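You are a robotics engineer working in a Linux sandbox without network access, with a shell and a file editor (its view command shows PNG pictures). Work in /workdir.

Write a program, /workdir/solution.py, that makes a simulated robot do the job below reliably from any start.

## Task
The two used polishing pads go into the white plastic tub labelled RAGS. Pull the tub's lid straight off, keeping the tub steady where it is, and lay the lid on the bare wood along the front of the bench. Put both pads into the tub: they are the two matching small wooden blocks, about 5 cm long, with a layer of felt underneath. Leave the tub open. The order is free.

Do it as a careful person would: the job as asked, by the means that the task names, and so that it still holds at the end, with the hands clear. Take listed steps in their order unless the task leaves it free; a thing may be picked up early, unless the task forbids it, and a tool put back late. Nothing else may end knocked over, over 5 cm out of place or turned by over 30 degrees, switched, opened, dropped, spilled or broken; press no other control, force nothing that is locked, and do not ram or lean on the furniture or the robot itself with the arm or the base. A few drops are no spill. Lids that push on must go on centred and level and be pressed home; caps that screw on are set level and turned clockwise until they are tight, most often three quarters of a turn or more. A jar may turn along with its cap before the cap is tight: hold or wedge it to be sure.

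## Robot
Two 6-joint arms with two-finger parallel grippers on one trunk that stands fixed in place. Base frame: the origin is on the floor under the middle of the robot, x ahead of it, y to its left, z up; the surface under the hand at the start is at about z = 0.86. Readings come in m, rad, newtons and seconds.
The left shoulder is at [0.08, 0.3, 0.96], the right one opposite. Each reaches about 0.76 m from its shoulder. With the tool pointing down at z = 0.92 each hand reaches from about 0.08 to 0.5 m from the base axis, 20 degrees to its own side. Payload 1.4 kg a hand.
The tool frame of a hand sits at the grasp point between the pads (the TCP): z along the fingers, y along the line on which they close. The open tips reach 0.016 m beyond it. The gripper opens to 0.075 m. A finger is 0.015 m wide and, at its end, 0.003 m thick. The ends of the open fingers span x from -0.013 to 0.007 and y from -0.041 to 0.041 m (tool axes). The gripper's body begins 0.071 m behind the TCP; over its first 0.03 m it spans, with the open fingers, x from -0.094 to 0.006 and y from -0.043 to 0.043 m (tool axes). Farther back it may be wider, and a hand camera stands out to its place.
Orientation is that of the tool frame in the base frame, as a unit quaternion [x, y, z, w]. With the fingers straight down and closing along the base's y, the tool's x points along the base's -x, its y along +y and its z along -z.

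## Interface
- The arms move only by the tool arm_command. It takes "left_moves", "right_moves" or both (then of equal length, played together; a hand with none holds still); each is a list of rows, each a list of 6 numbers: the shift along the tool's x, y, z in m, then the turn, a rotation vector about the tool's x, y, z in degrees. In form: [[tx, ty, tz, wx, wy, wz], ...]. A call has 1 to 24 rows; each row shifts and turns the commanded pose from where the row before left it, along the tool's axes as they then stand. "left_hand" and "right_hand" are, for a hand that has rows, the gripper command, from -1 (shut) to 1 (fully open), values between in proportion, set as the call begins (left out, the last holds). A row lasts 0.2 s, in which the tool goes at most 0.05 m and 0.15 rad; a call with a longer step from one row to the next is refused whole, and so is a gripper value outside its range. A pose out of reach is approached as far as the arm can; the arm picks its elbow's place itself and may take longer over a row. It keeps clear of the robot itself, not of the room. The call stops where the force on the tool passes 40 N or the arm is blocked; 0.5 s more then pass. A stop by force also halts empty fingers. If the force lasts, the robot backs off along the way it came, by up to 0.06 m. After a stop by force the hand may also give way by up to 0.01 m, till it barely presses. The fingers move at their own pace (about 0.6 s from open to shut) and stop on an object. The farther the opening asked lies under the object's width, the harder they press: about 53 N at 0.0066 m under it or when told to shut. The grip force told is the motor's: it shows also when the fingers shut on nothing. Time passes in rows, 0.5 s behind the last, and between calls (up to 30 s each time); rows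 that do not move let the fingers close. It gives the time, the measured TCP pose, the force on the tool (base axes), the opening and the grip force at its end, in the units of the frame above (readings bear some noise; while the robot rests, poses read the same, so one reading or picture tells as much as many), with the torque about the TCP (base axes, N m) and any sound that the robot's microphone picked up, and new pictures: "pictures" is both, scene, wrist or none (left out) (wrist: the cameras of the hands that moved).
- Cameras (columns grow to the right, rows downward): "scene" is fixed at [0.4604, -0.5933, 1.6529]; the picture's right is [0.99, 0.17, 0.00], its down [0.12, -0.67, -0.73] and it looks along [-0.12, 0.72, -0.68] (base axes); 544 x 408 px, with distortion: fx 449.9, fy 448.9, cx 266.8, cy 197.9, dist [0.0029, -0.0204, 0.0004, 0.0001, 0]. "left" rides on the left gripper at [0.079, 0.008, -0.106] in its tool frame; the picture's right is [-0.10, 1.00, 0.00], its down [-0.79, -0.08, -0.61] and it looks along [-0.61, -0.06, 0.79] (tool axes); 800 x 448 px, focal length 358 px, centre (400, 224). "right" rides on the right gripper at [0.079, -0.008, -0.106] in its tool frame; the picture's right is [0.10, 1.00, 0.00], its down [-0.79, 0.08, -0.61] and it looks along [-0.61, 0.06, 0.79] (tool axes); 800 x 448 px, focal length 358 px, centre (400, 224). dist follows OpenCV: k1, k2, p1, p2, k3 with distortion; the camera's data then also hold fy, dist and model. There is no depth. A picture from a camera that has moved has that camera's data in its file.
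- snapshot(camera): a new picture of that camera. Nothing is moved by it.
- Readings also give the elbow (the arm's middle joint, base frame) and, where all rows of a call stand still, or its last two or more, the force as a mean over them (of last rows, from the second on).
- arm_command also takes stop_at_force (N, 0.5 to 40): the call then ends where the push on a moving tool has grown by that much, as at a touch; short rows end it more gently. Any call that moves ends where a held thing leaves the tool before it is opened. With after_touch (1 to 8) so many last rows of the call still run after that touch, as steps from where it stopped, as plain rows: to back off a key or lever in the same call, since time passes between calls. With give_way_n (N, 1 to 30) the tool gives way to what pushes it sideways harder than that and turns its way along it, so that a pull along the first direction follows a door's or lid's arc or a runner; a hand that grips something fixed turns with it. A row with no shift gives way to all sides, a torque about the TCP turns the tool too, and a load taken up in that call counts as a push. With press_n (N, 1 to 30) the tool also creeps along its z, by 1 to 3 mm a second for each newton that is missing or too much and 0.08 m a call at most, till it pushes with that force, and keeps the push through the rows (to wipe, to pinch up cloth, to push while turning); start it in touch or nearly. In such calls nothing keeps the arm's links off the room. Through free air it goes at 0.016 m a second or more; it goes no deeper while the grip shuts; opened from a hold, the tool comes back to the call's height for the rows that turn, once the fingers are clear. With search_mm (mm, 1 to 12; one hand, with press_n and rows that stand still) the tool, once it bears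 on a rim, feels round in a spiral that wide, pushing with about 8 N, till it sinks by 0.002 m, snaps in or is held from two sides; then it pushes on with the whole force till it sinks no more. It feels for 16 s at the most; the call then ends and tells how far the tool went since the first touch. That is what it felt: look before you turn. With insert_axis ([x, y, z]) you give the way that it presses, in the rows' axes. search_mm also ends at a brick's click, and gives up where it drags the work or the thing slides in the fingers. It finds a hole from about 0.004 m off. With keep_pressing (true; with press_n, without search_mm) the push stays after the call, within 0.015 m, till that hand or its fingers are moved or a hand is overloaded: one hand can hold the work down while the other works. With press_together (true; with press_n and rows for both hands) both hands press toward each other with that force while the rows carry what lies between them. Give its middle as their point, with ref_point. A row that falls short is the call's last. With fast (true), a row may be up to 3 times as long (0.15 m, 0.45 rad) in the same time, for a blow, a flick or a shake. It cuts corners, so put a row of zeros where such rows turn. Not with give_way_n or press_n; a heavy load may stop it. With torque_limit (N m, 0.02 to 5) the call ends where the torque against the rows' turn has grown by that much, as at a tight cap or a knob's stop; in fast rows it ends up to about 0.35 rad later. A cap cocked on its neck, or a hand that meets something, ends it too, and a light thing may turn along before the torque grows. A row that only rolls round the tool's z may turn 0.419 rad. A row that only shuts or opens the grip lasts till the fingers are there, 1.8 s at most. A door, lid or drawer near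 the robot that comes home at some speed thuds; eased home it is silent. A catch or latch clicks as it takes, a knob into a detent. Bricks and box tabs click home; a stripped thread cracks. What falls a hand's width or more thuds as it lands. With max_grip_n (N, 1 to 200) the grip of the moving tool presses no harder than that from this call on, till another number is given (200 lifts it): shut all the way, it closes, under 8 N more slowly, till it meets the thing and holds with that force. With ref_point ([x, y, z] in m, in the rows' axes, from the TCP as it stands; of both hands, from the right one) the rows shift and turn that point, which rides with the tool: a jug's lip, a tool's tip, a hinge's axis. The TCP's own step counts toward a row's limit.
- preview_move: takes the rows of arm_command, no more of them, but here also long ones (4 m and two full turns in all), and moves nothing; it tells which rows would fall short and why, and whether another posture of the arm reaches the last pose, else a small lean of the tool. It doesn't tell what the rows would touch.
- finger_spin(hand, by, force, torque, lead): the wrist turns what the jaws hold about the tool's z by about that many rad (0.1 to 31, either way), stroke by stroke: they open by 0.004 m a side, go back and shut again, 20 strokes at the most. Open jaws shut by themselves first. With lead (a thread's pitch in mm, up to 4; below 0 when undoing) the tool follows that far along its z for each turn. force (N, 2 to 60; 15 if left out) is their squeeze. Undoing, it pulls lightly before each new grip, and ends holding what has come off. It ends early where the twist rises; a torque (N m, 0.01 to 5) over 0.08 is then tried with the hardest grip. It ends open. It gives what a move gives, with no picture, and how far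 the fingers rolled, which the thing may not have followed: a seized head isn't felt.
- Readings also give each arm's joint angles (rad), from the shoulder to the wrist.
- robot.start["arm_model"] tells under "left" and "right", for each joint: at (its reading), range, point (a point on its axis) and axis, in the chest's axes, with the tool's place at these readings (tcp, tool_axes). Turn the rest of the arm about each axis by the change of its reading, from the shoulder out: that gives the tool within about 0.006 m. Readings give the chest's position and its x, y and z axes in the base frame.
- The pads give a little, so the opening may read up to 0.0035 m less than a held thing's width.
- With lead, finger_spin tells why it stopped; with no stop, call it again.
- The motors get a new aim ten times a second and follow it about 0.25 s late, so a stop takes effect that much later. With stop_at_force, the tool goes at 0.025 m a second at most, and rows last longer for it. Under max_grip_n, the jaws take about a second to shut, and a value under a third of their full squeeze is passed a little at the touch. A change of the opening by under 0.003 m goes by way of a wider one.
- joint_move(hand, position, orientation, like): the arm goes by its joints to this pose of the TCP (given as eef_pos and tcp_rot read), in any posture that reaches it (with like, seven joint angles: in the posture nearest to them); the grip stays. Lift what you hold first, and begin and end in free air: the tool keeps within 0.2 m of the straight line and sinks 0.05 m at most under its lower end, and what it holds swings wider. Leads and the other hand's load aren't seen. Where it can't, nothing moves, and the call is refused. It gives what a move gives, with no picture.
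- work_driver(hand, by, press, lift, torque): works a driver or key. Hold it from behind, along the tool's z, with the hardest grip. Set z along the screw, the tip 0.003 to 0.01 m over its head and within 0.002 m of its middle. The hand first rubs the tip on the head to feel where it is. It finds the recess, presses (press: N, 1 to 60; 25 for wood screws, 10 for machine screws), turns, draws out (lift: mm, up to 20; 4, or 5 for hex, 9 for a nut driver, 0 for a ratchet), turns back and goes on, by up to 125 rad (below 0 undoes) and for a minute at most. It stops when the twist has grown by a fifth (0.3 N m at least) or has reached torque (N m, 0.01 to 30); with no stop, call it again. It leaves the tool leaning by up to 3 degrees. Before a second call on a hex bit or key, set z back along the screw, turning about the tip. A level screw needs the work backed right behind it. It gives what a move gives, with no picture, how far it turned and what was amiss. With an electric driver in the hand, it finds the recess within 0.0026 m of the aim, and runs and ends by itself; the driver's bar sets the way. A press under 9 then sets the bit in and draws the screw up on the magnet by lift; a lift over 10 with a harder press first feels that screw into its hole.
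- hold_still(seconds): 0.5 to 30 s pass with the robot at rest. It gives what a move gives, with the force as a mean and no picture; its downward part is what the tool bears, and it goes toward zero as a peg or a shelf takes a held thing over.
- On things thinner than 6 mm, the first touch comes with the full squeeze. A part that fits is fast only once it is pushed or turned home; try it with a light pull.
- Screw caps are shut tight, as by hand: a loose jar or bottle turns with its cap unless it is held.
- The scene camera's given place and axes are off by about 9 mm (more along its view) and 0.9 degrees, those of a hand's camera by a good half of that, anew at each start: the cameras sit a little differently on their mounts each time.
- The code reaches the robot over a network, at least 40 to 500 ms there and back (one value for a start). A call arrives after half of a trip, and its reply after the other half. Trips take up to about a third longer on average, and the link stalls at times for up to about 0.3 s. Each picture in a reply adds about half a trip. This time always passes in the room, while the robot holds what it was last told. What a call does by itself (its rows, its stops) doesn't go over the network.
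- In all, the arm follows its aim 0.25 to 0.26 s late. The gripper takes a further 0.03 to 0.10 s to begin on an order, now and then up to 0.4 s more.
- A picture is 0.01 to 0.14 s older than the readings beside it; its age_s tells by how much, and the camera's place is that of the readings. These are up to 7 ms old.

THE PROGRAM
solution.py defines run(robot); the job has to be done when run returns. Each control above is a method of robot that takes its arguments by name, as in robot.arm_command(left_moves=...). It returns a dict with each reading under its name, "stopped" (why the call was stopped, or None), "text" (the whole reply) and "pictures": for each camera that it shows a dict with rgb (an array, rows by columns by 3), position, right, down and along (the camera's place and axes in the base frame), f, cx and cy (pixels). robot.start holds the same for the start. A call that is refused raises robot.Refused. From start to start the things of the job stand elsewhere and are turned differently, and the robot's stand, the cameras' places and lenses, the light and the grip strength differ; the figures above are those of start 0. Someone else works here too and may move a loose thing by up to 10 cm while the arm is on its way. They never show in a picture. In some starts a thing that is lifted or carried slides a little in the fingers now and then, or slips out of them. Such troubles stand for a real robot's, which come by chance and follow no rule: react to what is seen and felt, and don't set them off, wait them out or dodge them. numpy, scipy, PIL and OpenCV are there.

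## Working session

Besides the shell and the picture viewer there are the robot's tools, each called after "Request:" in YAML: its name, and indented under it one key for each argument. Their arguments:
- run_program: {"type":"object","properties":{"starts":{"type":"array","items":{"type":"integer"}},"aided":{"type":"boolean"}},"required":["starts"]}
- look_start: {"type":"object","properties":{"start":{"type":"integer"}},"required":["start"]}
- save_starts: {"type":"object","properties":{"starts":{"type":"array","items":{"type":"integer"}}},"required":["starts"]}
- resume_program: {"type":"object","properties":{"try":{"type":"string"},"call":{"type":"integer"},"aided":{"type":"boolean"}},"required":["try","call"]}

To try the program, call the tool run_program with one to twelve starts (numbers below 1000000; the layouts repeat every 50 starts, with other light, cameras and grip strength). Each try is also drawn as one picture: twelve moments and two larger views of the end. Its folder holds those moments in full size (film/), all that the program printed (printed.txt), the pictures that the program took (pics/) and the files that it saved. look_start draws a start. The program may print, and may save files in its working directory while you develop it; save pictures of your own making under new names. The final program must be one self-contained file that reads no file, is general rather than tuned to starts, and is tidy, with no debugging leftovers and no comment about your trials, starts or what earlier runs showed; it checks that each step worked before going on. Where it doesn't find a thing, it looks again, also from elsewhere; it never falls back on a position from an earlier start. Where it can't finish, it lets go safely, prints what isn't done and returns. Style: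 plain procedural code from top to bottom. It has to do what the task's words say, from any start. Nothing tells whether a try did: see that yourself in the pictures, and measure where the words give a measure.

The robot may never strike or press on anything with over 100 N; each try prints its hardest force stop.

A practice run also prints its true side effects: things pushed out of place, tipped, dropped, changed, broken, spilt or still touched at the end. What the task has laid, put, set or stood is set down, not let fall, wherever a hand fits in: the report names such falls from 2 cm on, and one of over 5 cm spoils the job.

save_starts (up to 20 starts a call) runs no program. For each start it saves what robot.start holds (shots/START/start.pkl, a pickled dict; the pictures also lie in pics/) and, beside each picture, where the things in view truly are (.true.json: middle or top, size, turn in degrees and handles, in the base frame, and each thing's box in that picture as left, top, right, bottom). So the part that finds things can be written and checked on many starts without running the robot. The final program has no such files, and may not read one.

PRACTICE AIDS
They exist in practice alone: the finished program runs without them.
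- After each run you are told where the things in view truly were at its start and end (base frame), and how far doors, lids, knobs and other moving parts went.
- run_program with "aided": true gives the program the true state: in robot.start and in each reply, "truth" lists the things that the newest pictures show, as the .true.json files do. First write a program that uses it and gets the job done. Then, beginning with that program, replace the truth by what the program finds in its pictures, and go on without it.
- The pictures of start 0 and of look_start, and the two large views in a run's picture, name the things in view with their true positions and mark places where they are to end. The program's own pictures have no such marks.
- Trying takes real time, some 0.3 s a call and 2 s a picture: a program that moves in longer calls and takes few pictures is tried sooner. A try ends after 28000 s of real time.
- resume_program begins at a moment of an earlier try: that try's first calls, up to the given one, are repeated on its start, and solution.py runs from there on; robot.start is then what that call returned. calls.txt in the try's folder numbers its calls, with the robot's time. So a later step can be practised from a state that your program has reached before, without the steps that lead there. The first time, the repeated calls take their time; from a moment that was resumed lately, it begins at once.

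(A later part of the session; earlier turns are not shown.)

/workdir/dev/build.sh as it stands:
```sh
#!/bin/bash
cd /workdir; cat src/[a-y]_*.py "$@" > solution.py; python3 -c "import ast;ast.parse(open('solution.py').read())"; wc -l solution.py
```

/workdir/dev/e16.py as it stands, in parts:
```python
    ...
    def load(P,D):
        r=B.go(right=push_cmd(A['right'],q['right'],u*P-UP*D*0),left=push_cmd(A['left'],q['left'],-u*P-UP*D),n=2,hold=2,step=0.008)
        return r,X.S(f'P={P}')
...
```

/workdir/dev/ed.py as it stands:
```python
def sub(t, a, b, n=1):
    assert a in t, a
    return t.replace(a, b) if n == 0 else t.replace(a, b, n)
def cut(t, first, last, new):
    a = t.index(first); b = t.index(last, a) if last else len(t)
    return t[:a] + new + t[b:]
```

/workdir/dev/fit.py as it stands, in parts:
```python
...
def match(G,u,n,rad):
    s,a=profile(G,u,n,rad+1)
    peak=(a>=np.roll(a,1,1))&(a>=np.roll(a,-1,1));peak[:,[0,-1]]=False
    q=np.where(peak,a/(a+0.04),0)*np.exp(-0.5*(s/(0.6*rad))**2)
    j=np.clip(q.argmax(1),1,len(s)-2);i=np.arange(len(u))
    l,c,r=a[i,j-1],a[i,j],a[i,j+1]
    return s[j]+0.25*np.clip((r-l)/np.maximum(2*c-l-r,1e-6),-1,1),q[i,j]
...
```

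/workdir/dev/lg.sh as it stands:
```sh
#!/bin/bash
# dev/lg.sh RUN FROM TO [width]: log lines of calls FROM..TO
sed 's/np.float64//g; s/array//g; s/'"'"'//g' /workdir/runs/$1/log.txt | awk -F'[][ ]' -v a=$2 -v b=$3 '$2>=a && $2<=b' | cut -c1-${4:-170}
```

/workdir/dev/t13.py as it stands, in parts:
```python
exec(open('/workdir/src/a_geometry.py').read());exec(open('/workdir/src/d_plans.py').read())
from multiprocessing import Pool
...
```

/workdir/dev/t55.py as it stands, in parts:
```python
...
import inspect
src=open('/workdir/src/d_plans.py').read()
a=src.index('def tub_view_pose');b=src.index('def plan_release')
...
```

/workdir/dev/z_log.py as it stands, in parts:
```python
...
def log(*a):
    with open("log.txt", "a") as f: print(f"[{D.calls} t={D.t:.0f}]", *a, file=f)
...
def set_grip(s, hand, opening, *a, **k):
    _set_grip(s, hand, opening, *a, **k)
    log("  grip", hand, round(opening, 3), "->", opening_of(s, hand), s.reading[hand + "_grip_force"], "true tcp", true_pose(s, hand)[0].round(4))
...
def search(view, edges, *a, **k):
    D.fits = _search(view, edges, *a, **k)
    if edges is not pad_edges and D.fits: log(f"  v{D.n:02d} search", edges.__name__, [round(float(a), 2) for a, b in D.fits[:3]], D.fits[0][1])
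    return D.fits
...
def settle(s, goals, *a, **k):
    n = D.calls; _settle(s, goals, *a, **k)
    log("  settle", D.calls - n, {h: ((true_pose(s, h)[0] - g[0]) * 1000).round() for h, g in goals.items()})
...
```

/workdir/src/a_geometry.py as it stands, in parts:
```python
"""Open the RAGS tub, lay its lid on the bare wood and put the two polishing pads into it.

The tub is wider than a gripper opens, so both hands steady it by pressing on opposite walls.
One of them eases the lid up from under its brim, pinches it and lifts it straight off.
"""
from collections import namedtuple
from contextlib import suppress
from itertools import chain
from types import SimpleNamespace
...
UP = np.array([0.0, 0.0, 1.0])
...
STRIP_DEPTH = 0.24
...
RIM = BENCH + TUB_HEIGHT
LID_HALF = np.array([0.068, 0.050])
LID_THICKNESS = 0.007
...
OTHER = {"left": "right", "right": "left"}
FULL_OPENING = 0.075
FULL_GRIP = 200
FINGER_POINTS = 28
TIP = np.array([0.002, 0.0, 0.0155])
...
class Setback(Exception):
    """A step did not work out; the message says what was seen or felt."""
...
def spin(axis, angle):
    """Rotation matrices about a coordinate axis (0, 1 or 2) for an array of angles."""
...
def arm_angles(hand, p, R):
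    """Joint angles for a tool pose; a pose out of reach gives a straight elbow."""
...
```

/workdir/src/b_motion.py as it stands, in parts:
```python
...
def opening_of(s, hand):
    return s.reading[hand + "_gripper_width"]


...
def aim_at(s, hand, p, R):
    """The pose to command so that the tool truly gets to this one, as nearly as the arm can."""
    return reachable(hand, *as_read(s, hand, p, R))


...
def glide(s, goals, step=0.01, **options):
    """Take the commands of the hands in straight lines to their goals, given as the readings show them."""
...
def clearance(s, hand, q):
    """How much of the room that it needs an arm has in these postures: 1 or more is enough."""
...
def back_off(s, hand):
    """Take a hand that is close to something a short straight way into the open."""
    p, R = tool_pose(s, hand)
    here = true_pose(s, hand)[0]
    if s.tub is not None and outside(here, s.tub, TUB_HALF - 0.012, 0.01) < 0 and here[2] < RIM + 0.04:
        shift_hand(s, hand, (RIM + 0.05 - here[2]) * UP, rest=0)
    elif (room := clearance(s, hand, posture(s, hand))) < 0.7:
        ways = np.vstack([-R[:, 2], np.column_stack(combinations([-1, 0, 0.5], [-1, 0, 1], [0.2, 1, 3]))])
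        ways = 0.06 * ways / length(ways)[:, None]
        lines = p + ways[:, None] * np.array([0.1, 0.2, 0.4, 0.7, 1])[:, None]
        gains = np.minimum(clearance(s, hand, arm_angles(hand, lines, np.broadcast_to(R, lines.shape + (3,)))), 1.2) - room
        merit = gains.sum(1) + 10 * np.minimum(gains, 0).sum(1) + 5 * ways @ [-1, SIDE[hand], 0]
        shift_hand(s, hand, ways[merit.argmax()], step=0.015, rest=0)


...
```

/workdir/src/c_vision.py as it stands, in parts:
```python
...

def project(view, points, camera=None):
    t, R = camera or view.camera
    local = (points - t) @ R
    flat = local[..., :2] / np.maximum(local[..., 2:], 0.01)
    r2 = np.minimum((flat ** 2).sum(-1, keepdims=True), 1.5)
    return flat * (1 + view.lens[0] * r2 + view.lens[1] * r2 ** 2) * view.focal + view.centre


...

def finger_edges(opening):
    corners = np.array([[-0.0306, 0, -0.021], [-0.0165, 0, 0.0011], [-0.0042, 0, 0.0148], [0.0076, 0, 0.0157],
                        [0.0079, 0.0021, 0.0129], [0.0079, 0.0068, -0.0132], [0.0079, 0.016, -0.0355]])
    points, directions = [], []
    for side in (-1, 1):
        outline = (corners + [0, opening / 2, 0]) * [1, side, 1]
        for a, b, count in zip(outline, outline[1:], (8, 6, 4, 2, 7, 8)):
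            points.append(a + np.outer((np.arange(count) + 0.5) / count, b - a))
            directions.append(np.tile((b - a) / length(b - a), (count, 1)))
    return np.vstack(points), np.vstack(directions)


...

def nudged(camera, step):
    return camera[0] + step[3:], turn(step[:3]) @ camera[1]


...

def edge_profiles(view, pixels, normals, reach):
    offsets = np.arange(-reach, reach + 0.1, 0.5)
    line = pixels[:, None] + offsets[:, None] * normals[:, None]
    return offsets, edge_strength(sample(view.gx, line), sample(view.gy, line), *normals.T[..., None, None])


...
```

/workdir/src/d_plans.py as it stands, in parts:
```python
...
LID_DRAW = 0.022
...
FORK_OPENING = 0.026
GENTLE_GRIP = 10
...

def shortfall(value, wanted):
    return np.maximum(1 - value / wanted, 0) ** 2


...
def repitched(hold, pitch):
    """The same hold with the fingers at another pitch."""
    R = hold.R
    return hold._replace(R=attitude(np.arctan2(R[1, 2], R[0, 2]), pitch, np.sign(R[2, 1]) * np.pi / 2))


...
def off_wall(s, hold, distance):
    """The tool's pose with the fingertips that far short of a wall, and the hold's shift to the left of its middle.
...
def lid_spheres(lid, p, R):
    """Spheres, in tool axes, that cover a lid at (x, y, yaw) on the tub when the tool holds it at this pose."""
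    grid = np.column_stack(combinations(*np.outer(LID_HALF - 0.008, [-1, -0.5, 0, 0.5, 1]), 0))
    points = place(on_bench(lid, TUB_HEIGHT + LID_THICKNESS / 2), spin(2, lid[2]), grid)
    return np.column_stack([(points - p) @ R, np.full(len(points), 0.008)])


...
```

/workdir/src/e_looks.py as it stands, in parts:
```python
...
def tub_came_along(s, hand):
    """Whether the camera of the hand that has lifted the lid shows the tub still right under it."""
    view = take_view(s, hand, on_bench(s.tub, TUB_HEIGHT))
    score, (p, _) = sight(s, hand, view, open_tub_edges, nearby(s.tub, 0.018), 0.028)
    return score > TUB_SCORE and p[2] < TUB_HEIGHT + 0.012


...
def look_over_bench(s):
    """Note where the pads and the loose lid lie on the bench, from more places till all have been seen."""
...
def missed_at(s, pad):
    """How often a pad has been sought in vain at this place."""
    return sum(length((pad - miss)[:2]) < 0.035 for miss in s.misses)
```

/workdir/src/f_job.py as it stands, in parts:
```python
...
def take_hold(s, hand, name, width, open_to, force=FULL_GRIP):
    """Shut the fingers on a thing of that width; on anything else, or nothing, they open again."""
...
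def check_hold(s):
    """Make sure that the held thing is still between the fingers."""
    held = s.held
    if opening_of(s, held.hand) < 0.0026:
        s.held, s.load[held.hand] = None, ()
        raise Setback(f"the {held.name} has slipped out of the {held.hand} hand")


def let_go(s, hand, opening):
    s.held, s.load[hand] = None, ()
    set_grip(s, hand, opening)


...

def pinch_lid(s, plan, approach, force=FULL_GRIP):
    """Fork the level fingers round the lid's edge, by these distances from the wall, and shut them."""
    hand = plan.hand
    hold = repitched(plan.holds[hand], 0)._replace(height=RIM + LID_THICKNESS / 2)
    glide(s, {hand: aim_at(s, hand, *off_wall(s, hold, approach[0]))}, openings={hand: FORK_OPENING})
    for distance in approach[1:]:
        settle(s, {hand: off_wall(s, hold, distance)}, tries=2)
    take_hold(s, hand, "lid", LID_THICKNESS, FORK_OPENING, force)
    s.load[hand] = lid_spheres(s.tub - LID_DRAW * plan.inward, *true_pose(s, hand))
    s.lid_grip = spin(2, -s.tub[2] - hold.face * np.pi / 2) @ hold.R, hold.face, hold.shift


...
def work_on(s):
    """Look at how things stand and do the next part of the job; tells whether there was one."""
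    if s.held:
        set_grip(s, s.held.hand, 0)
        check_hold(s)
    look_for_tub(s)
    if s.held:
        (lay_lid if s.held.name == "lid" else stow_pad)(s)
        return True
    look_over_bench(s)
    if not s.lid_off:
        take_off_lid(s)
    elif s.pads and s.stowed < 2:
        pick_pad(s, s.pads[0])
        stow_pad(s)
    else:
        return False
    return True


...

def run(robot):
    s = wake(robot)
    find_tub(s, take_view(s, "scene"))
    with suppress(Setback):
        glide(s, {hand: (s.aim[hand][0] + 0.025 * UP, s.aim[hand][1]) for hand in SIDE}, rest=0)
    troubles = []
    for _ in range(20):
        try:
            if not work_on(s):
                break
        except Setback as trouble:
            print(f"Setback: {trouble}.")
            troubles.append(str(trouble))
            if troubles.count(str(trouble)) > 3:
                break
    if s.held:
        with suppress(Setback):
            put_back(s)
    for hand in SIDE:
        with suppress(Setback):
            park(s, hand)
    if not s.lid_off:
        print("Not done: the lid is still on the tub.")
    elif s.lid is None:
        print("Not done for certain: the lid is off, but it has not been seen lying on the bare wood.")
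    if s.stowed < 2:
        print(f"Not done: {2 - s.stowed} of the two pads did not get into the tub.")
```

Request:
run_program:
  starts: [52,53]
  aided: true

```text
start 52: the program ran to its end; ended at 334 s after 180 calls; force stops 0; side effects: none; picture: runs/061_start52/film.png
truly, at the start (base frame, m): white tub middle [0.565, 0.066, 0.935], turned 94.0 degrees; bench front strip top [0.505, -0.7, 0.86], turned -90.0 degrees; felt oil pad middle [0.597, -0.25, 0.874], turned -179.0 degrees; felt wax pad middle [0.414, -0.122, 0.874], turned -165.0 degrees; guitar bridge middle [0.695, -0.265, 0.869], turned -10.0 degrees; white tub lid middle [0.565, 0.066, 1.014], turned 94.0 degrees; steel screw dish middle [0.695, -0.165, 0.872], turned -90.0 degrees; green buffing compound bar middle [0.753, -0.318, 0.871], turned -84.0 degrees; pickup selector switch middle [0.75, -0.434, 0.967], turned to -0.0 degrees (shut -22.0, open 22.0); old toothbrush middle [0.765, -0.17, 0.871], turned -88.0 degrees; bone nut blank middle [0.735, 0.045, 0.866], turned -82.0 degrees
truly, at the end (base frame, m): white tub middle [0.574, 0.065, 0.935], turned 93.0 degrees; bench front strip top [0.505, -0.7, 0.86], turned -90.0 degrees; white tub lid middle [0.48, 0.265, 0.863], turned 42.0 degrees
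truly, parts that move: pickup selector switch turns from -22 (shut) to 22 (open) degrees: -0 at the start, -0 to -0 on the way, -0 at the end; first new fret slides from 0 (shut) to 2 (open) mm: 0 at the start, 0 to 0 on the way, 0 at the end; low E tuning key turns from 0 (shut) to 360 (open) degrees: -0 at the start, -0 to -0 on the way, -0 at the end; A tuning key turns from 0 (shut) to 360 (open) degrees: -0 at the start, -0 to -0 on the way, -0 at the end; second new fret slides from 0 (shut) to 2 (open) mm: 0 at the start, 0 to 0 on the way, 0 at the end; third new fret slides from 0 (shut) to 2 (open) mm: 0 at the start, 0 to 0 on the way, 0 at the end; D tuning key turns from 0 (shut) to 360 (open) degrees: -0 at the start, -0 to -0 on the way, -0 at the end
Setback: the lid has slipped out of the right hand.
Setback: the pad has slipped out of the right hand.

start 53: the program ran to its end; ended at 262 s after 132 calls; force stops 0; side effects: none; picture: runs/061_start53/film.png
truly, at the start (base frame, m): white tub middle [0.549, 0.024, 0.935], turned -73.0 degrees; felt oil pad middle [0.604, -0.259, 0.874], turned -95.0 degrees; felt wax pad middle [0.521, -0.281, 0.874], turned 28.0 degrees; guitar bridge middle [0.695, -0.215, 0.869], turned -10.0 degrees; first new fret middle [0.667, 0.465, 0.894], slid to 0.0 (shut 0.0, open 0.002); sanding block middle [0.715, 0.27, 0.878], turned -2.0 degrees; oil dish middle [0.695, 0.18, 0.874], turned -90.0 degrees; white tub lid middle [0.549, 0.024, 1.014], turned -73.0 degrees; second new fret middle [0.701, 0.465, 0.894], slid to 0.0 (shut 0.0, open 0.002); steel screw dish middle [0.695, -0.115, 0.872], turned -90.0 degrees; green buffing compound bar middle [0.753, -0.268, 0.871],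 turned -84.0 degrees; third new fret middle [0.733, 0.465, 0.894], slid to 0.0 (shut 0.0, open 0.002); practice fingerboard middle [0.745, 0.465, 0.875], turned -90.0 degrees; bone nut blank middle [0.735, 0.095, 0.866], turned -82.0 degrees; fret hammer middle [0.775, 0.375, 0.87], turned 0.0 degrees; old toothbrush middle [0.765, -0.12, 0.871], turned -88.0 degrees
truly, at the end (base frame, m): white tub middle [0.552, 0.029, 0.935], turned -74.0 degrees; bench front strip top [0.505, -0.65, 0.86], turned -90.0 degrees; white tub lid middle [0.523, 0.221, 0.863], turned -71.0 degrees; first new fret middle [0.667, 0.465, 0.894], slid to 0.0 (shut 0.0, open 0.002)
truly, parts that move: first new fret slides from 0 (shut) to 2 (open) mm: 0 at the start, 0 to 0 on the way, 0 at the end; second new fret slides from 0 (shut) to 2 (open) mm: 0 at the start, 0 to 0 on the way, 0 at the end; third new fret slides from 0 (shut) to 2 (open) mm: 0 at the start, 0 to 0 on the way, 0 at the end; A tuning key turns from 0 (shut) to 360 (open) degrees: -0 at the start, -0 to -0 on the way, -0 at the end; D tuning key turns from 0 (shut) to 360 (open) degrees: -0 at the start, -0 to -0 on the way, -0 at the end; low E tuning key turns from 0 (shut) to 360 (open) degrees: -0 at the start, -0 to -0 on the way, -0 at the end; pickup selector switch turns from -22 (shut) to 22 (open) degrees: -0 at the start, -0 to -0 on the way, -0 at the end; bass thumbwheel turns from 0 (shut) to 360 (open) degrees: 0 at the start, 0 to 0 on the way, 0 at the end
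Setback: the pad has slipped out of the right hand.
```

```bash
cd /workdir && for r in 061_start52 061_start53; do dev/lg.sh $r 9 135 215 | grep "dropped\|SETB\|after\|plan \|lay at\| ! \|lid_sticks\|grip . *[a-z]* 0 \|search lid" | grep -v "pick_pad\|stow_pad" | sed 's/ite tub/tub/; s/oil pad.*//' | cut -c1-150; echo; done
```

```text
[18 t=38]   after brace_tub tub:[0.565, 0.066, 0.935]y94t0 tub lid:[0.565, 0.066, 1.014]y94t0 
[24 t=50]    ! None pop
[28 t=54]   after loosen_lid tub:[0.569, 0.068, 0.935]y92t0 tub lid:[0.569, 0.068, 1.017]y92t2 
[36 t=66]   grip right 0 -> 0.006 14.3 true tcp [ 0.574 -0.008  1.013]
[41 t=72]   after draw_lid tub:[0.57, 0.069, 0.935]y92t0 tub lid:[0.569, 0.05, 1.014]y93t0 
[47 t=81]   grip right 0 -> 0.006 57.9 true tcp [ 0.573 -0.013  1.016]
[50 t=86]   grip right 0 -> 0.0 43.1 true tcp [ 0.579 -0.061  1.06 ]
[51 t=86]   ! dropped tub:[0.57, 0.069, 0.935]y92t0 tub lid:[0.566, 0.03, 1.014]y98t0 
[51 t=86]   SETBACK in lift_lid the lid has slipped out of the right hand
[52 t=86]   after lift_lid tub:[0.57, 0.069, 0.935]y92t0 tub lid:[0.566, 0.03, 1.014]y98t0 
[58 t=100]   v08 search lid_edges [0.31, 0.29, 0.27] [ 0.454 -0.189  0.044]
[79 t=152]   after brace_tub tub:[0.57, 0.069, 0.935]y92t0 tub lid:[0.566, 0.03, 1.014]y98t0 
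[89 t=167]   after push_lid_back tub:[0.571, 0.066, 0.935]y91t0 tub lid:[0.566, 0.027, 1.014]y98t0 
[89 t=167] lid_sticks_out
[93 t=174]   grip right 0 -> 0.0066 14.6 true tcp [ 0.572 -0.027  1.013]
[100 t=183]   grip right 0 -> 0.006 57.4 true tcp [ 0.575 -0.018  1.012]
[104 t=189]   after lift_lid tub:[0.571, 0.066, 0.935]y91t0 tub lid:[0.566, 0.026, 1.053]y98t0 
[105 t=195]   lay at [0.509 0.26  0.6  ] strip 0.509
[113 t=212]   after lay_lid tub:[0.571, 0.066, 0.935]y91t0 tub lid:[0.48, 0.265, 0.863]y42t0 
[117 t=222]   v19 search lid_edges [0.74, 0.35, 0.33] [0.475 0.26  0.721]
[125 t=237]   grip right 0 -> 0.0312 57.7 true tcp [ 0.602 -0.249  0.886]
[129 t=242]   grip right 0 -> 0.0 44.9 true tcp [ 0.597 -0.248  0.931]
[130 t=242]   ! dropped tub:[0.571, 0.066, 0.935]y91t0 tub lid:[0.48, 0.265, 0.863]y42t0 

[16 t=39]   after brace_tub tub:[0.549, 0.024, 0.935]y-73t0 tub lid:[0.549, 0.024, 1.014]y-73t0 
[24 t=56]    ! None pop
[28 t=61]   after loosen_lid tub:[0.55, 0.025, 0.935]y-72t0 tub lid:[0.55, 0.025, 1.016]y-73t2 
[36 t=74]   grip left 0 -> 0.0063 13.3 true tcp [0.518 0.096 1.016]
[41 t=82]   after draw_lid tub:[0.551, 0.023, 0.935]y-73t0 tub lid:[0.541, 0.04, 1.014]y-74t0 
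[47 t=90]   grip left 0 -> 0.0059 55.8 true tcp [0.519 0.101 1.016]
[50 t=96]   grip left 0 -> 0.0058 56.0 true tcp [0.506 0.144 1.06 ]
[51 t=96]   ! dropped tub:[0.551, 0.024, 0.935]y-73t0 tub lid:[0.533, 0.07, 1.059]y-76t2 
[54 t=101]   after lift_lid tub:[0.551, 0.025, 0.935]y-73t0 tub lid:[0.533, 0.07, 1.059]y-76t2 
[56 t=108]   lay at [ 0.513  0.24  -1.2  ] strip 0.513
[63 t=123]   after lay_lid tub:[0.551, 0.025, 0.935]y-73t0 tub lid:[0.523, 0.221, 0.863]y-71t0 
[65 t=127]   v09 search lid_edges [0.73, 0.36, 0.34] [0.513 0.222 1.9  ]
[74 t=148]   grip right 0 -> 0.0511 55.9 true tcp [ 0.606 -0.259  0.885]
[78 t=153]   grip right 0 -> 0.0 43.0 true tcp [ 0.606 -0.259  0.934]
[79 t=153]   ! dropped tub:[0.551, 0.025, 0.935]y-73t0 tub lid:[0.523, 0.221, 0.863]y-71t0 
[92 t=180]   grip right 0 -> 0.0311 56.2 true tcp [ 0.521 -0.28   0.884]
[102 t=198]    ! None thud
[117 t=228]   grip right 0 -> 0.0511 56.5 true tcp [ 0.605 -0.257  0.884]
```

```bash
cd /workdir && python3 - <<'E'
import json,glob
seen={}
for f in sorted(glob.glob('shots/*/pics/000_*.true.json')):
    for t in json.load(open(f))['things']:
        if 'strip' in t['name']: seen[f.split('/')[1]]={k:v for k,v in t.items() if k not in('box','name')}
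for k,v in list(seen.items())[:5]: print(k,v)
print({(tuple(v.get('top',v.get('centre'))),tuple(v['size'])) for v in seen.values()})
E
for d in runs/05[0-9]_* runs/06*; do grep -h " end " $d/log.txt | sed 's/.*tub lid:\[\([^]]*\)\]y\([-0-9]*\).*/\1 y\2/' ; done | tr '\n' ';'
```

```text
14 {'top': [0.605, -0.55, 0.86], 'size': [2.3, 0.24], 'yaw': -90.0}
16 {'top': [0.455, -0.65, 0.86], 'size': [2.3, 0.24], 'yaw': -90.0}
19 {'top': [0.505, -0.65, 0.86], 'size': [2.3, 0.24], 'yaw': -90.0}
2 {'top': [0.505, -0.7, 0.86], 'size': [2.3, 0.24], 'yaw': -90.0}
20 {'top': [0.505, -0.55, 0.86], 'size': [2.3, 0.24], 'yaw': -90.0}
{((0.505, -0.55, 0.86), (2.3, 0.24)), ((0.505, -0.6, 0.86), (2.3, 0.24)), ((0.455, -0.7, 0.86), (2.3, 0.24)), ((0.505, -0.65, 0.86), (2.3, 0.24)), ((0.455, -0.65, 0.86), (2.3, 0.24)), ((0.605, -0.55, 0.86), (2.3, 0.24)), ((0.505, -0.7, 0.86), (2.3, 0.24))}
0.528, -0.015, 1.014 y-163;0.518, 0.337, 0.863 y-146;0.455, 0.179, 0.863 y-102;0.499, -0.185, 0.863 y88;0.454, -0.274, 0.863 y-108;0.516, -0.357, 0.863 y175;0.495, 0.179, 0.863 y-88;0.456, 0.215, 0.863 y89;0.516, -0.31, 0.863 y-95;0.515, 0.299, 0.863 y-145;0.516, -0.24, 0.863 y-77;0.449, 0.364, 0.863 y33;0.466, -0.374, 0.863 y10;0.511, -0.304, 0.863 y-161;0.5, -0.331, 0.863 y170;0.506, -0.322, 0.863 y162;0.51, -0.322, 0.863 y178;0.508, 0.276, 0.863 y-88;0.507, -0.397, 0.863 y1;0.507, 0.26, 0.863 y-86;0.615, -0.281, 0.863 y-90;0.46, 0.328, 0.863 y-53;0.578, -0.081, 0.863 y87;0.52, -0.354, 0.863 y-178;0.545, -0.358, 0.863 y175;0.48, 0.265, 0.863 y42;0.523, 0.221, 0.863 y-71;grep: runs/053_start29/log.txt: No such file or directory
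```

```bash
cd /workdir && dev/build.sh && awk 'length>120{print FILENAME": "FNR": "length}' src/*.py; python3 - <<'E'
import ast,re,collections
t=open('/workdir/solution.py').read();tree=ast.parse(t)
names=[n.name for n in tree.body if isinstance(n,(ast.FunctionDef,ast.ClassDef))]
for n in tree.body:
    if isinstance(n,ast.Assign):
        for x in ast.walk(n.targets[0]):
            if isinstance(x,ast.Name): names.append(x.id)
for n in names:
    c=len(re.findall(r'\b'+n+r'\b',t))
    if c<2: print('unused',n)
print('no docstring:',[n.name for n in tree.body if isinstance(n,ast.FunctionDef) and not ast.get_docstring(n)])
for f in tree.body:
    if isinstance(f,ast.FunctionDef):
        st={x.id for x in ast.walk(f) if isinstance(x,ast.Name) and isinstance(x.ctx,ast.Store)}|{a.arg for a in f.args.args}
        ld={x.id for x in ast.walk(f) if isinstance(x,ast.Name) and isinstance(x.ctx,ast.Load)}
        if st-ld-{'_'}: print(f.name,'unused locals',st-ld-{'_'})
print(collections.Counter(re.findall(r'\bs\.(\w+)',t)))
E
sed -n '/^def lid_sticks_out/,/^def lay_lid/p;/^def take_off_lid/,/^# ---/p' src/f_job.py
```

```text
1520 solution.py
src/b_motion.py: 186: 123
unused run
no docstring: ['turn', 'turn_vector', 'heading', 'wrap', 'length', 'combinations', 'tool_pose', 'posture', 'opening_of', 'shift_hand', 'set_grip', 'camera_pose', 'project', 'tub_edges', 'shut_tub_edges', 'open_tub_edges', 'lid_edges', 'pad_edges', 'finger_edges', 'nudged', 'edge_profiles', 'bench_grid', 'shortfall', 'other_pads', 'hand_camera', 'nearby', 'strip_grid', 'let_go', 'run']
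Counter({'tub': 34, 'aim': 21, 'held': 17, 'strip': 14, 'lid_loose': 14, 'load': 13, 'error': 11, 'pads': 10, 'reading': 8, 'robot': 6, 'sag': 6, 'mount': 6, 'views': 6, 'lid_off': 6, 'stowed': 5, 'lid': 4, 'adrift': 3, 'scene_shift': 3, 'misses': 3, 'spent': 2, 'tub_edges': 2, 'lid_grip': 2, 'brace': 2})
def lid_sticks_out(s, plan):
    """Feel whether a lid that has fallen back onto the tub juts out far enough for a deep grip."""
    with suppress(Setback):
        pinch_lid(s, plan, (0.055, 0.04, 0.015), GENTLE_GRIP)
        let_go(s, plan.hand, FORK_OPENING)
        return True
    return False


def draw_lid(s, plan):
    """Raise the lid a little by its narrow brim and rest it on the rim nearer to the hand, for a deeper grip."""
    pinch_lid(s, plan, (0.02, 0.01, -0.0015), GENTLE_GRIP)
    p, R = s.held.taken_at
    try:
        for draw in (0, LID_DRAW):
            if not s.lid_loose:
                raise Setback("the lid has snapped shut again")
            settle(s, {plan.hand: (p - draw * plan.inward + 0.008 * UP, R)}, 0.005, tries=2, near=0.003)
            check_hold(s)
    finally:
        let_go(s, plan.hand, FORK_OPENING)


def lift_lid(s, plan):
    """Pull the lid straight up and take the steadying hand away; the lid goes back down if the tub comes with it."""
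    pinch_lid(s, plan, (0.02, 0.014, 0.0045))
    hand, other, (p, R) = plan.hand, OTHER[plan.hand], s.held.taken_at
    settle(s, {hand: (p + 0.04 * UP, R)}, tries=2, near=0.007)
    check_hold(s)
    if tub_came_along(s, hand):
        s.lid_loose = False
        settle(s, {hand: (p, R)}, tries=2)
        let_go(s, hand, FORK_OPENING)
        raise Setback("the lid has snapped shut again")
    settle(s, {other: off_wall(s, plan.holds[other], 0.06)}, tries=1)


def lay_lid(s):
def take_off_lid(s):
    """Loosen the lid, or go on with one that has fallen back onto the tub; lift it and lay it down."""
    plan = s.brace = s.brace if s.lid_loose else plan_brace(s)
    s.spent.append(plan.hand)
    brace_tub(s, plan)
    if s.lid_loose:
        push_lid_back(s, plan)
        if not lid_sticks_out(s, plan):
            draw_lid(s, plan)
    else:
        loosen_lid(s, plan)
        set_grip(s, plan.hand, BRACE_OPENING, rest=1)
        shift_hand(s, plan.hand, -0.02 * plan.inward, 0.007, rest=0)
        draw_lid(s, plan)
    lift_lid(s, plan)
    lay_lid(s)


# ---------------------------------------------------------------- the pads
```

```bash
cd /workdir && python3 - <<'E'
import glob,re
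n=0;bad=[]
for f in sorted(glob.glob('runs/04[5-9]_*/log.txt')+glob.glob('runs/05*/log.txt')+glob.glob('runs/06*/log.txt')):
    stage=''
    for l in open(f):
        m=re.match(r'\[\d+ t=\d+\] (\w+)',l)
        if m: stage=m.group(1)
        m=re.search(r'(v\d+) pads (\d):(.*)',l)
        if m and stage=='look_over_bench':
            n+=1
            for sc,xy in re.findall(r'(\d\.\d\d)FALSE\[([^\]]*)\]',m.group(3)):
                if float(sc)>=0.30: bad.append((float(sc),f[5:-8],m.group(1),xy.split()[:2]))
print(n);[print(b) for b in sorted(bad,reverse=True)[:25]]
E
```

```text
262
(0.48, '052_start29', 'v21', ['0.41', '-0.28'])
(0.47, '052_start29', 'v28', ['0.41', '-0.28'])
(0.41, '052_start29', 'v11', ['0.63', '0.3'])
(0.38, '058_start57', 'v30', ['0.68', '0.27'])
(0.37, '061_start52', 'v11', ['0.68', '0.23'])
(0.37, '058_start57', 'v23', ['0.68', '0.27'])
(0.37, '049_start13', 'v13', ['0.63', '0.35'])
(0.36, '061_start52', 'v12', ['0.67', '0.23'])
(0.36, '058_start57', 'v37', ['0.68', '0.46'])
(0.36, '049_start13', 'v12', ['0.67', '0.33'])
(0.36, '046_start5', 'v12', ['0.61', '0.26'])
(0.35, '061_start52', 'v11', ['0.65', '0.43'])
(0.34, '058_start57', 'v30', ['0.66', '0.47'])
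(0.34, '049_start13', 'v12', ['0.66', '0.22'])
(0.33, '058_start57', 'v30', ['0.67', '0.48'])
(0.33, '058_start57', 'v23', ['0.66', '0.47'])
(0.33, '046_start5', 'v17', ['0.63', '0.25'])
(0.32, '058_start57', 'v37', ['0.69', '0.27'])
(0.32, '049_start13', 'v13', ['0.65', '0.33'])
(0.32, '049_start13', 'v12', ['0.68', '0.34'])
(0.32, '046_start5', 'v12', ['0.61', '-0.65'])
(0.31, '050_start24', 'v24', ['0.66', '0.52'])
(0.31, '049_start13', 'v13', ['0.63', '0.51'])
(0.3, '058_start57', 'v37', ['0.66', '0.48'])
(0.3, '057_start64', 'v11', ['0.63', '-0.07'])
```

```bash
cd /workdir && python3 - <<'E'
exec(open('dev/ed.py').read())
f='src/f_job.py';t=open(f).read()
t=cut(t,'def pinch_lid','def lay_lid','''def fork_lid(s, plan, distances):
    """Bring the level, open fingers round the lid's edge, by these distances from the wall; returns their hold."""
    hand = plan.hand
    hold = repitched(plan.holds[hand], 0)._replace(height=RIM + LID_THICKNESS / 2)
    glide(s, {hand: aim_at(s, hand, *off_wall(s, hold, distances[0]))}, openings={hand: FORK_OPENING})
    for distance in distances[1:]:
        settle(s, {hand: off_wall(s, hold, distance)}, tries=2)
    return hold


def lid_juts_out(s, plan):
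    """Feel whether a lid that has fallen back onto the tub juts out far enough for a deep grip."""
    fork_lid(s, plan, (0.055, 0.04, 0.015))
    set_grip(s, plan.hand, 0, force=GENTLE_GRIP)
    felt = opening_of(s, plan.hand) > EMPTY_OPENING
    set_grip(s, plan.hand, FORK_OPENING)
    return felt


def draw_lid(s, plan):
    """Raise the lid a little by its narrow brim and rest it on the rim nearer to the hand, for a deeper grip."""
    fork_lid(s, plan, (0.02, 0.01, -0.0015))
    take_hold(s, plan.hand, "lid", LID_THICKNESS, FORK_OPENING, GENTLE_GRIP)
    p, R = s.held.taken_at
    try:
        for draw in (0, LID_DRAW):
            if not s.lid_loose:
                raise Setback("the lid has snapped shut again")
            settle(s, {plan.hand: (p - draw * plan.inward + 0.008 * UP, R)}, 0.005, tries=2, near=0.003)
            check_hold(s)
    finally:
        let_go(s, plan.hand, FORK_OPENING)


def lift_lid(s, plan):
    """Pull the lid straight up and take the steadying hand away; the lid goes back down if the tub comes with it."""
    hand, other = plan.hand, OTHER[plan.hand]
    hold = fork_lid(s, plan, (0.02, 0.014, 0.0045))
    take_hold(s, hand, "lid", LID_THICKNESS, FORK_OPENING)
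    p, R = s.held.taken_at
    s.load[hand] = lid_spheres(s.tub - LID_DRAW * plan.inward, p, R)
    s.lid_grip = spin(2, -s.tub[2] - hold.face * np.pi / 2) @ hold.R, hold.face, hold.shift
    settle(s, {hand: (p + 0.04 * UP, R)}, tries=2, near=0.007)
    check_hold(s)
    if tub_came_along(s, hand):
        s.lid_loose = False
        settle(s, {hand: (p, R)}, tries=2)
        let_go(s, hand, FORK_OPENING)
        raise Setback("the lid has snapped shut again")
    settle(s, {other: off_wall(s, plan.holds[other], 0.06)}, tries=1)


''')
t=sub(t,'lid_sticks_out','lid_juts_out')
t=sub(t,'opening_of(s, held.hand) < 0.0026','opening_of(s, held.hand) < EMPTY_OPENING')
t=sub(t,'''    look_over_bench(s)
    if not s.lid_off:
''','''    look_over_bench(s)
    if any(pad[0] < s.strip + STRIP_DEPTH / 2 and not missed_at(s, pad) for pad in s.pads):
        s.stowed = min(s.stowed, 1)
    if not s.lid_off:
''')
t=cut(t,'''    if not s.lid_off:
        print(''',None,'''    if not s.lid_off:
        print("Not done: the lid has not been taken off and laid down.")
    elif s.lid is None or abs(s.lid[0] - s.strip) > STRIP_DEPTH / 2 - LID_HALF[1]:
        print("Not done for certain: the lid is off, but it has not been seen lying wholly on the bare wood.")
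    if s.stowed < 2:
        print(f"Not done: only {s.stowed} of the two pads are known to be in the tub.")
''')
t=sub(t,'''def run(robot):
''','''def run(robot):
    """Do the job part by part, looking anew after each setback, and end with the hands drawn back."""
''')
open(f,'w').write(t)
f='src/a_geometry.py';t=open(f).read()
t=sub(t,"FULL_GRIP = 200\n","EMPTY_OPENING = 0.0026\nFULL_GRIP = 200\n")
t=cut(t,'"""Open the RAGS','from collections','''"""Open the RAGS tub, lay its lid on the bare wood and put the two polishing pads into it.

The tub is wider than a gripper opens, so both hands steady it by pressing on opposite walls.
One of them eases the lid up from under its brim, takes it by its edge and lifts it off.
Things are found by fitting their outlines to pictures; the same fits tell where the soft arms truly are.
The state of the job is kept in one namespace, s. Lengths are in m, angles in rad and forces in N.
"""
''')
open(f,'w').write(t)
f='src/b_motion.py';t=open(f).read()
t=sub(t,'''        gains = np.minimum(clearance(s, hand, arm_angles(hand, lines, np.broadcast_to(R, lines.shape + (3,)))), 1.2) - room
''','''        postures = arm_angles(hand, lines, np.broadcast_to(R, lines.shape + (3,)))
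        gains = np.minimum(clearance(s, hand, postures), 1.2) - room
''')
open(f,'w').write(t)
f='src/c_vision.py';t=open(f).read()
t=sub(t,'''def project(view, points, camera=None):
''','''def project(view, points, camera=None):
    """The pixel positions of points, for the view's own camera pose or another."""
''')
t=sub(t,'''def finger_edges(opening):
''','''def finger_edges(opening):
    """Points and directions along the fingers' outline as their own camera sees it, in tool axes."""
''')
t=sub(t,'''def nudged(camera, step):
''','''def nudged(camera, step):
    """A camera pose after a step: a rotation vector, then a shift."""
''')
t=sub(t,'''def edge_profiles(view, pixels, normals, reach):
''','''def edge_profiles(view, pixels, normals, reach):
    """Offsets along the normals, up to reach pixels either way, and the edge strengths there."""
''')
open(f,'w').write(t)
f='src/d_plans.py';t=open(f).read()
t=sub(t,'''def shortfall(value, wanted):
''','''def shortfall(value, wanted):
    """A cost that is zero from the wanted value up, and one where the value is zero."""
''')
open(f,'w').write(t)
E
sed -i 's/lid_sticks_out/lid_juts_out/' dev/z_log.py; dev/build.sh dev/z_log.py
```

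```text
1659 solution.py
```

Request:
run_program:
  starts: [56]
  aided: true

```text
start 56: the program ran to its end; ended at 205 s after 109 calls; force stops 0; side effects: none; picture: runs/062_start56/film.png
truly, at the start (base frame, m): white tub middle [0.546, -0.062, 0.935], turned 10.0 degrees; felt oil pad middle [0.52, -0.186, 0.874], turned -160.0 degrees; felt wax pad middle [0.413, -0.148, 0.874], turned 69.0 degrees; first new fret middle [0.667, 0.415, 0.894], slid to 0.0 (shut 0.0, open 0.002); white tub lid middle [0.546, -0.062, 1.014], turned 10.0 degrees; second new fret middle [0.701, 0.415, 0.894], slid to 0.0 (shut 0.0, open 0.002); steel screw dish middle [0.695, -0.165, 0.872], turned -90.0 degrees; sanding block middle [0.715, 0.22, 0.878], turned -2.0 degrees; oil dish middle [0.695, 0.13, 0.874], turned -90.0 degrees; practice fingerboard middle [0.745, 0.415, 0.875], turned -90.0 degrees; old toothbrush middle [0.765, -0.17, 0.871], turned -88.0 degrees; fret hammer middle [0.775, 0.325, 0.87], turned 0.0 degrees; bone nut blank middle [0.735, 0.045, 0.866], turned -82.0 degrees; D tuning key middle [0.799, 0.115, 0.905], turned to -0.0 degrees (shut 0.0, open 360.0)
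truly, at the end (base frame, m): white tub middle [0.546, -0.064, 0.935], turned 11.0 degrees; bench front strip top [0.505, -0.7, 0.86], turned -90.0 degrees; felt wax pad middle [0.544, -0.056, 0.878], turned 62.0 degrees; white tub lid middle [0.496, 0.12, 0.863], turned 92.0 degrees; first new fret middle [0.667, 0.415, 0.894], slid to 0.0 (shut 0.0, open 0.002)
truly, parts that move: first new fret slides from 0 (shut) to 2 (open) mm: 0 at the start, 0 to 0 on the way, 0 at the end; second new fret slides from 0 (shut) to 2 (open) mm: 0 at the start, 0 to 0 on the way, 0 at the end; D tuning key turns from 0 (shut) to 360 (open) degrees: -0 at the start, -0 to -0 on the way, -0 at the end; A tuning key turns from 0 (shut) to 360 (open) degrees: -0 at the start, -0 to -0 on the way, -0 at the end; low E tuning key turns from 0 (shut) to 360 (open) degrees: -0 at the start, -0 to -0 on the way, -0 at the end; pickup selector switch turns from -22 (shut) to 22 (open) degrees: -0 at the start, -0 to -0 on the way, -0 at the end; high E tuning key turns from 0 (shut) to 360 (open) degrees: 0 at the start, 0 to 0 on the way, 0 at the end
```

```bash
cd /workdir; ls; ls src dev; cat dev/build.sh; wc -l src/*.py solution.py; ls runs | tail -5
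```

```text
dev
m.png
m0.png
m1.png
pics
runs
shots
solution.py
src
start0
tab.py
dev:
build.sh
e1.py
e10.py
e11.py
e12.py
e13.py
e14.py
e15.py
e16.py
e17.py
e18.py
e19.py
e2.py
e20.py
e21.py
e3.py
e4.py
e5.py
e6.py
e7.py
e8.py
e9.py
ed.py
ex.py
fit.py
geo.py
kin.py
ladder.py
lag.py
lg.sh
lib.py
mk.sh
mont.py
mv.py
off.py
sum.sh
t1.py
t10.py
t11.py
t12.py
t13.py
t14.py
t15.py
t16.py
t17.py
t18.py
t19.py
t2.py
t20.py
t21.py
t22.py
t23.py
t24.py
t25.py
t26.py
t27.py
t28.py
t29.py
t3.py
t30.py
t4.py
t40.py
t41.py
t42.py
t43.py
t44.py
t45.py
t46.py
t47.py
t48.py
t49.py
t5.py
t50.py
t51.py
t52.py
t53.py
t54.py
t55.py
t56.py
t57.py
t6.py
t7.py
t8.py
t9.py
vis.py
z_drop.py
z_exp1.py
z_exp2.py
z_exp3.py
z_log.py
z_peek.py
z_reach.py
z_truthpads.py

src:
a_geometry.py
b_motion.py
c_vision.py
d_plans.py
e_looks.py
f_job.py
#!/bin/bash
cd /workdir; cat src/[a-y]_*.py "$@" > solution.py; python3 -c "import ast;ast.parse(open('solution.py').read())"; wc -l solution.py
   225 src/a_geometry.py
   210 src/b_motion.py
   354 src/c_vision.py
   221 src/d_plans.py
   209 src/e_looks.py
   316 src/f_job.py
  1659 solution.py
  3194 total
059_start57
060_start107
061_start52
061_start53
062_start56
```

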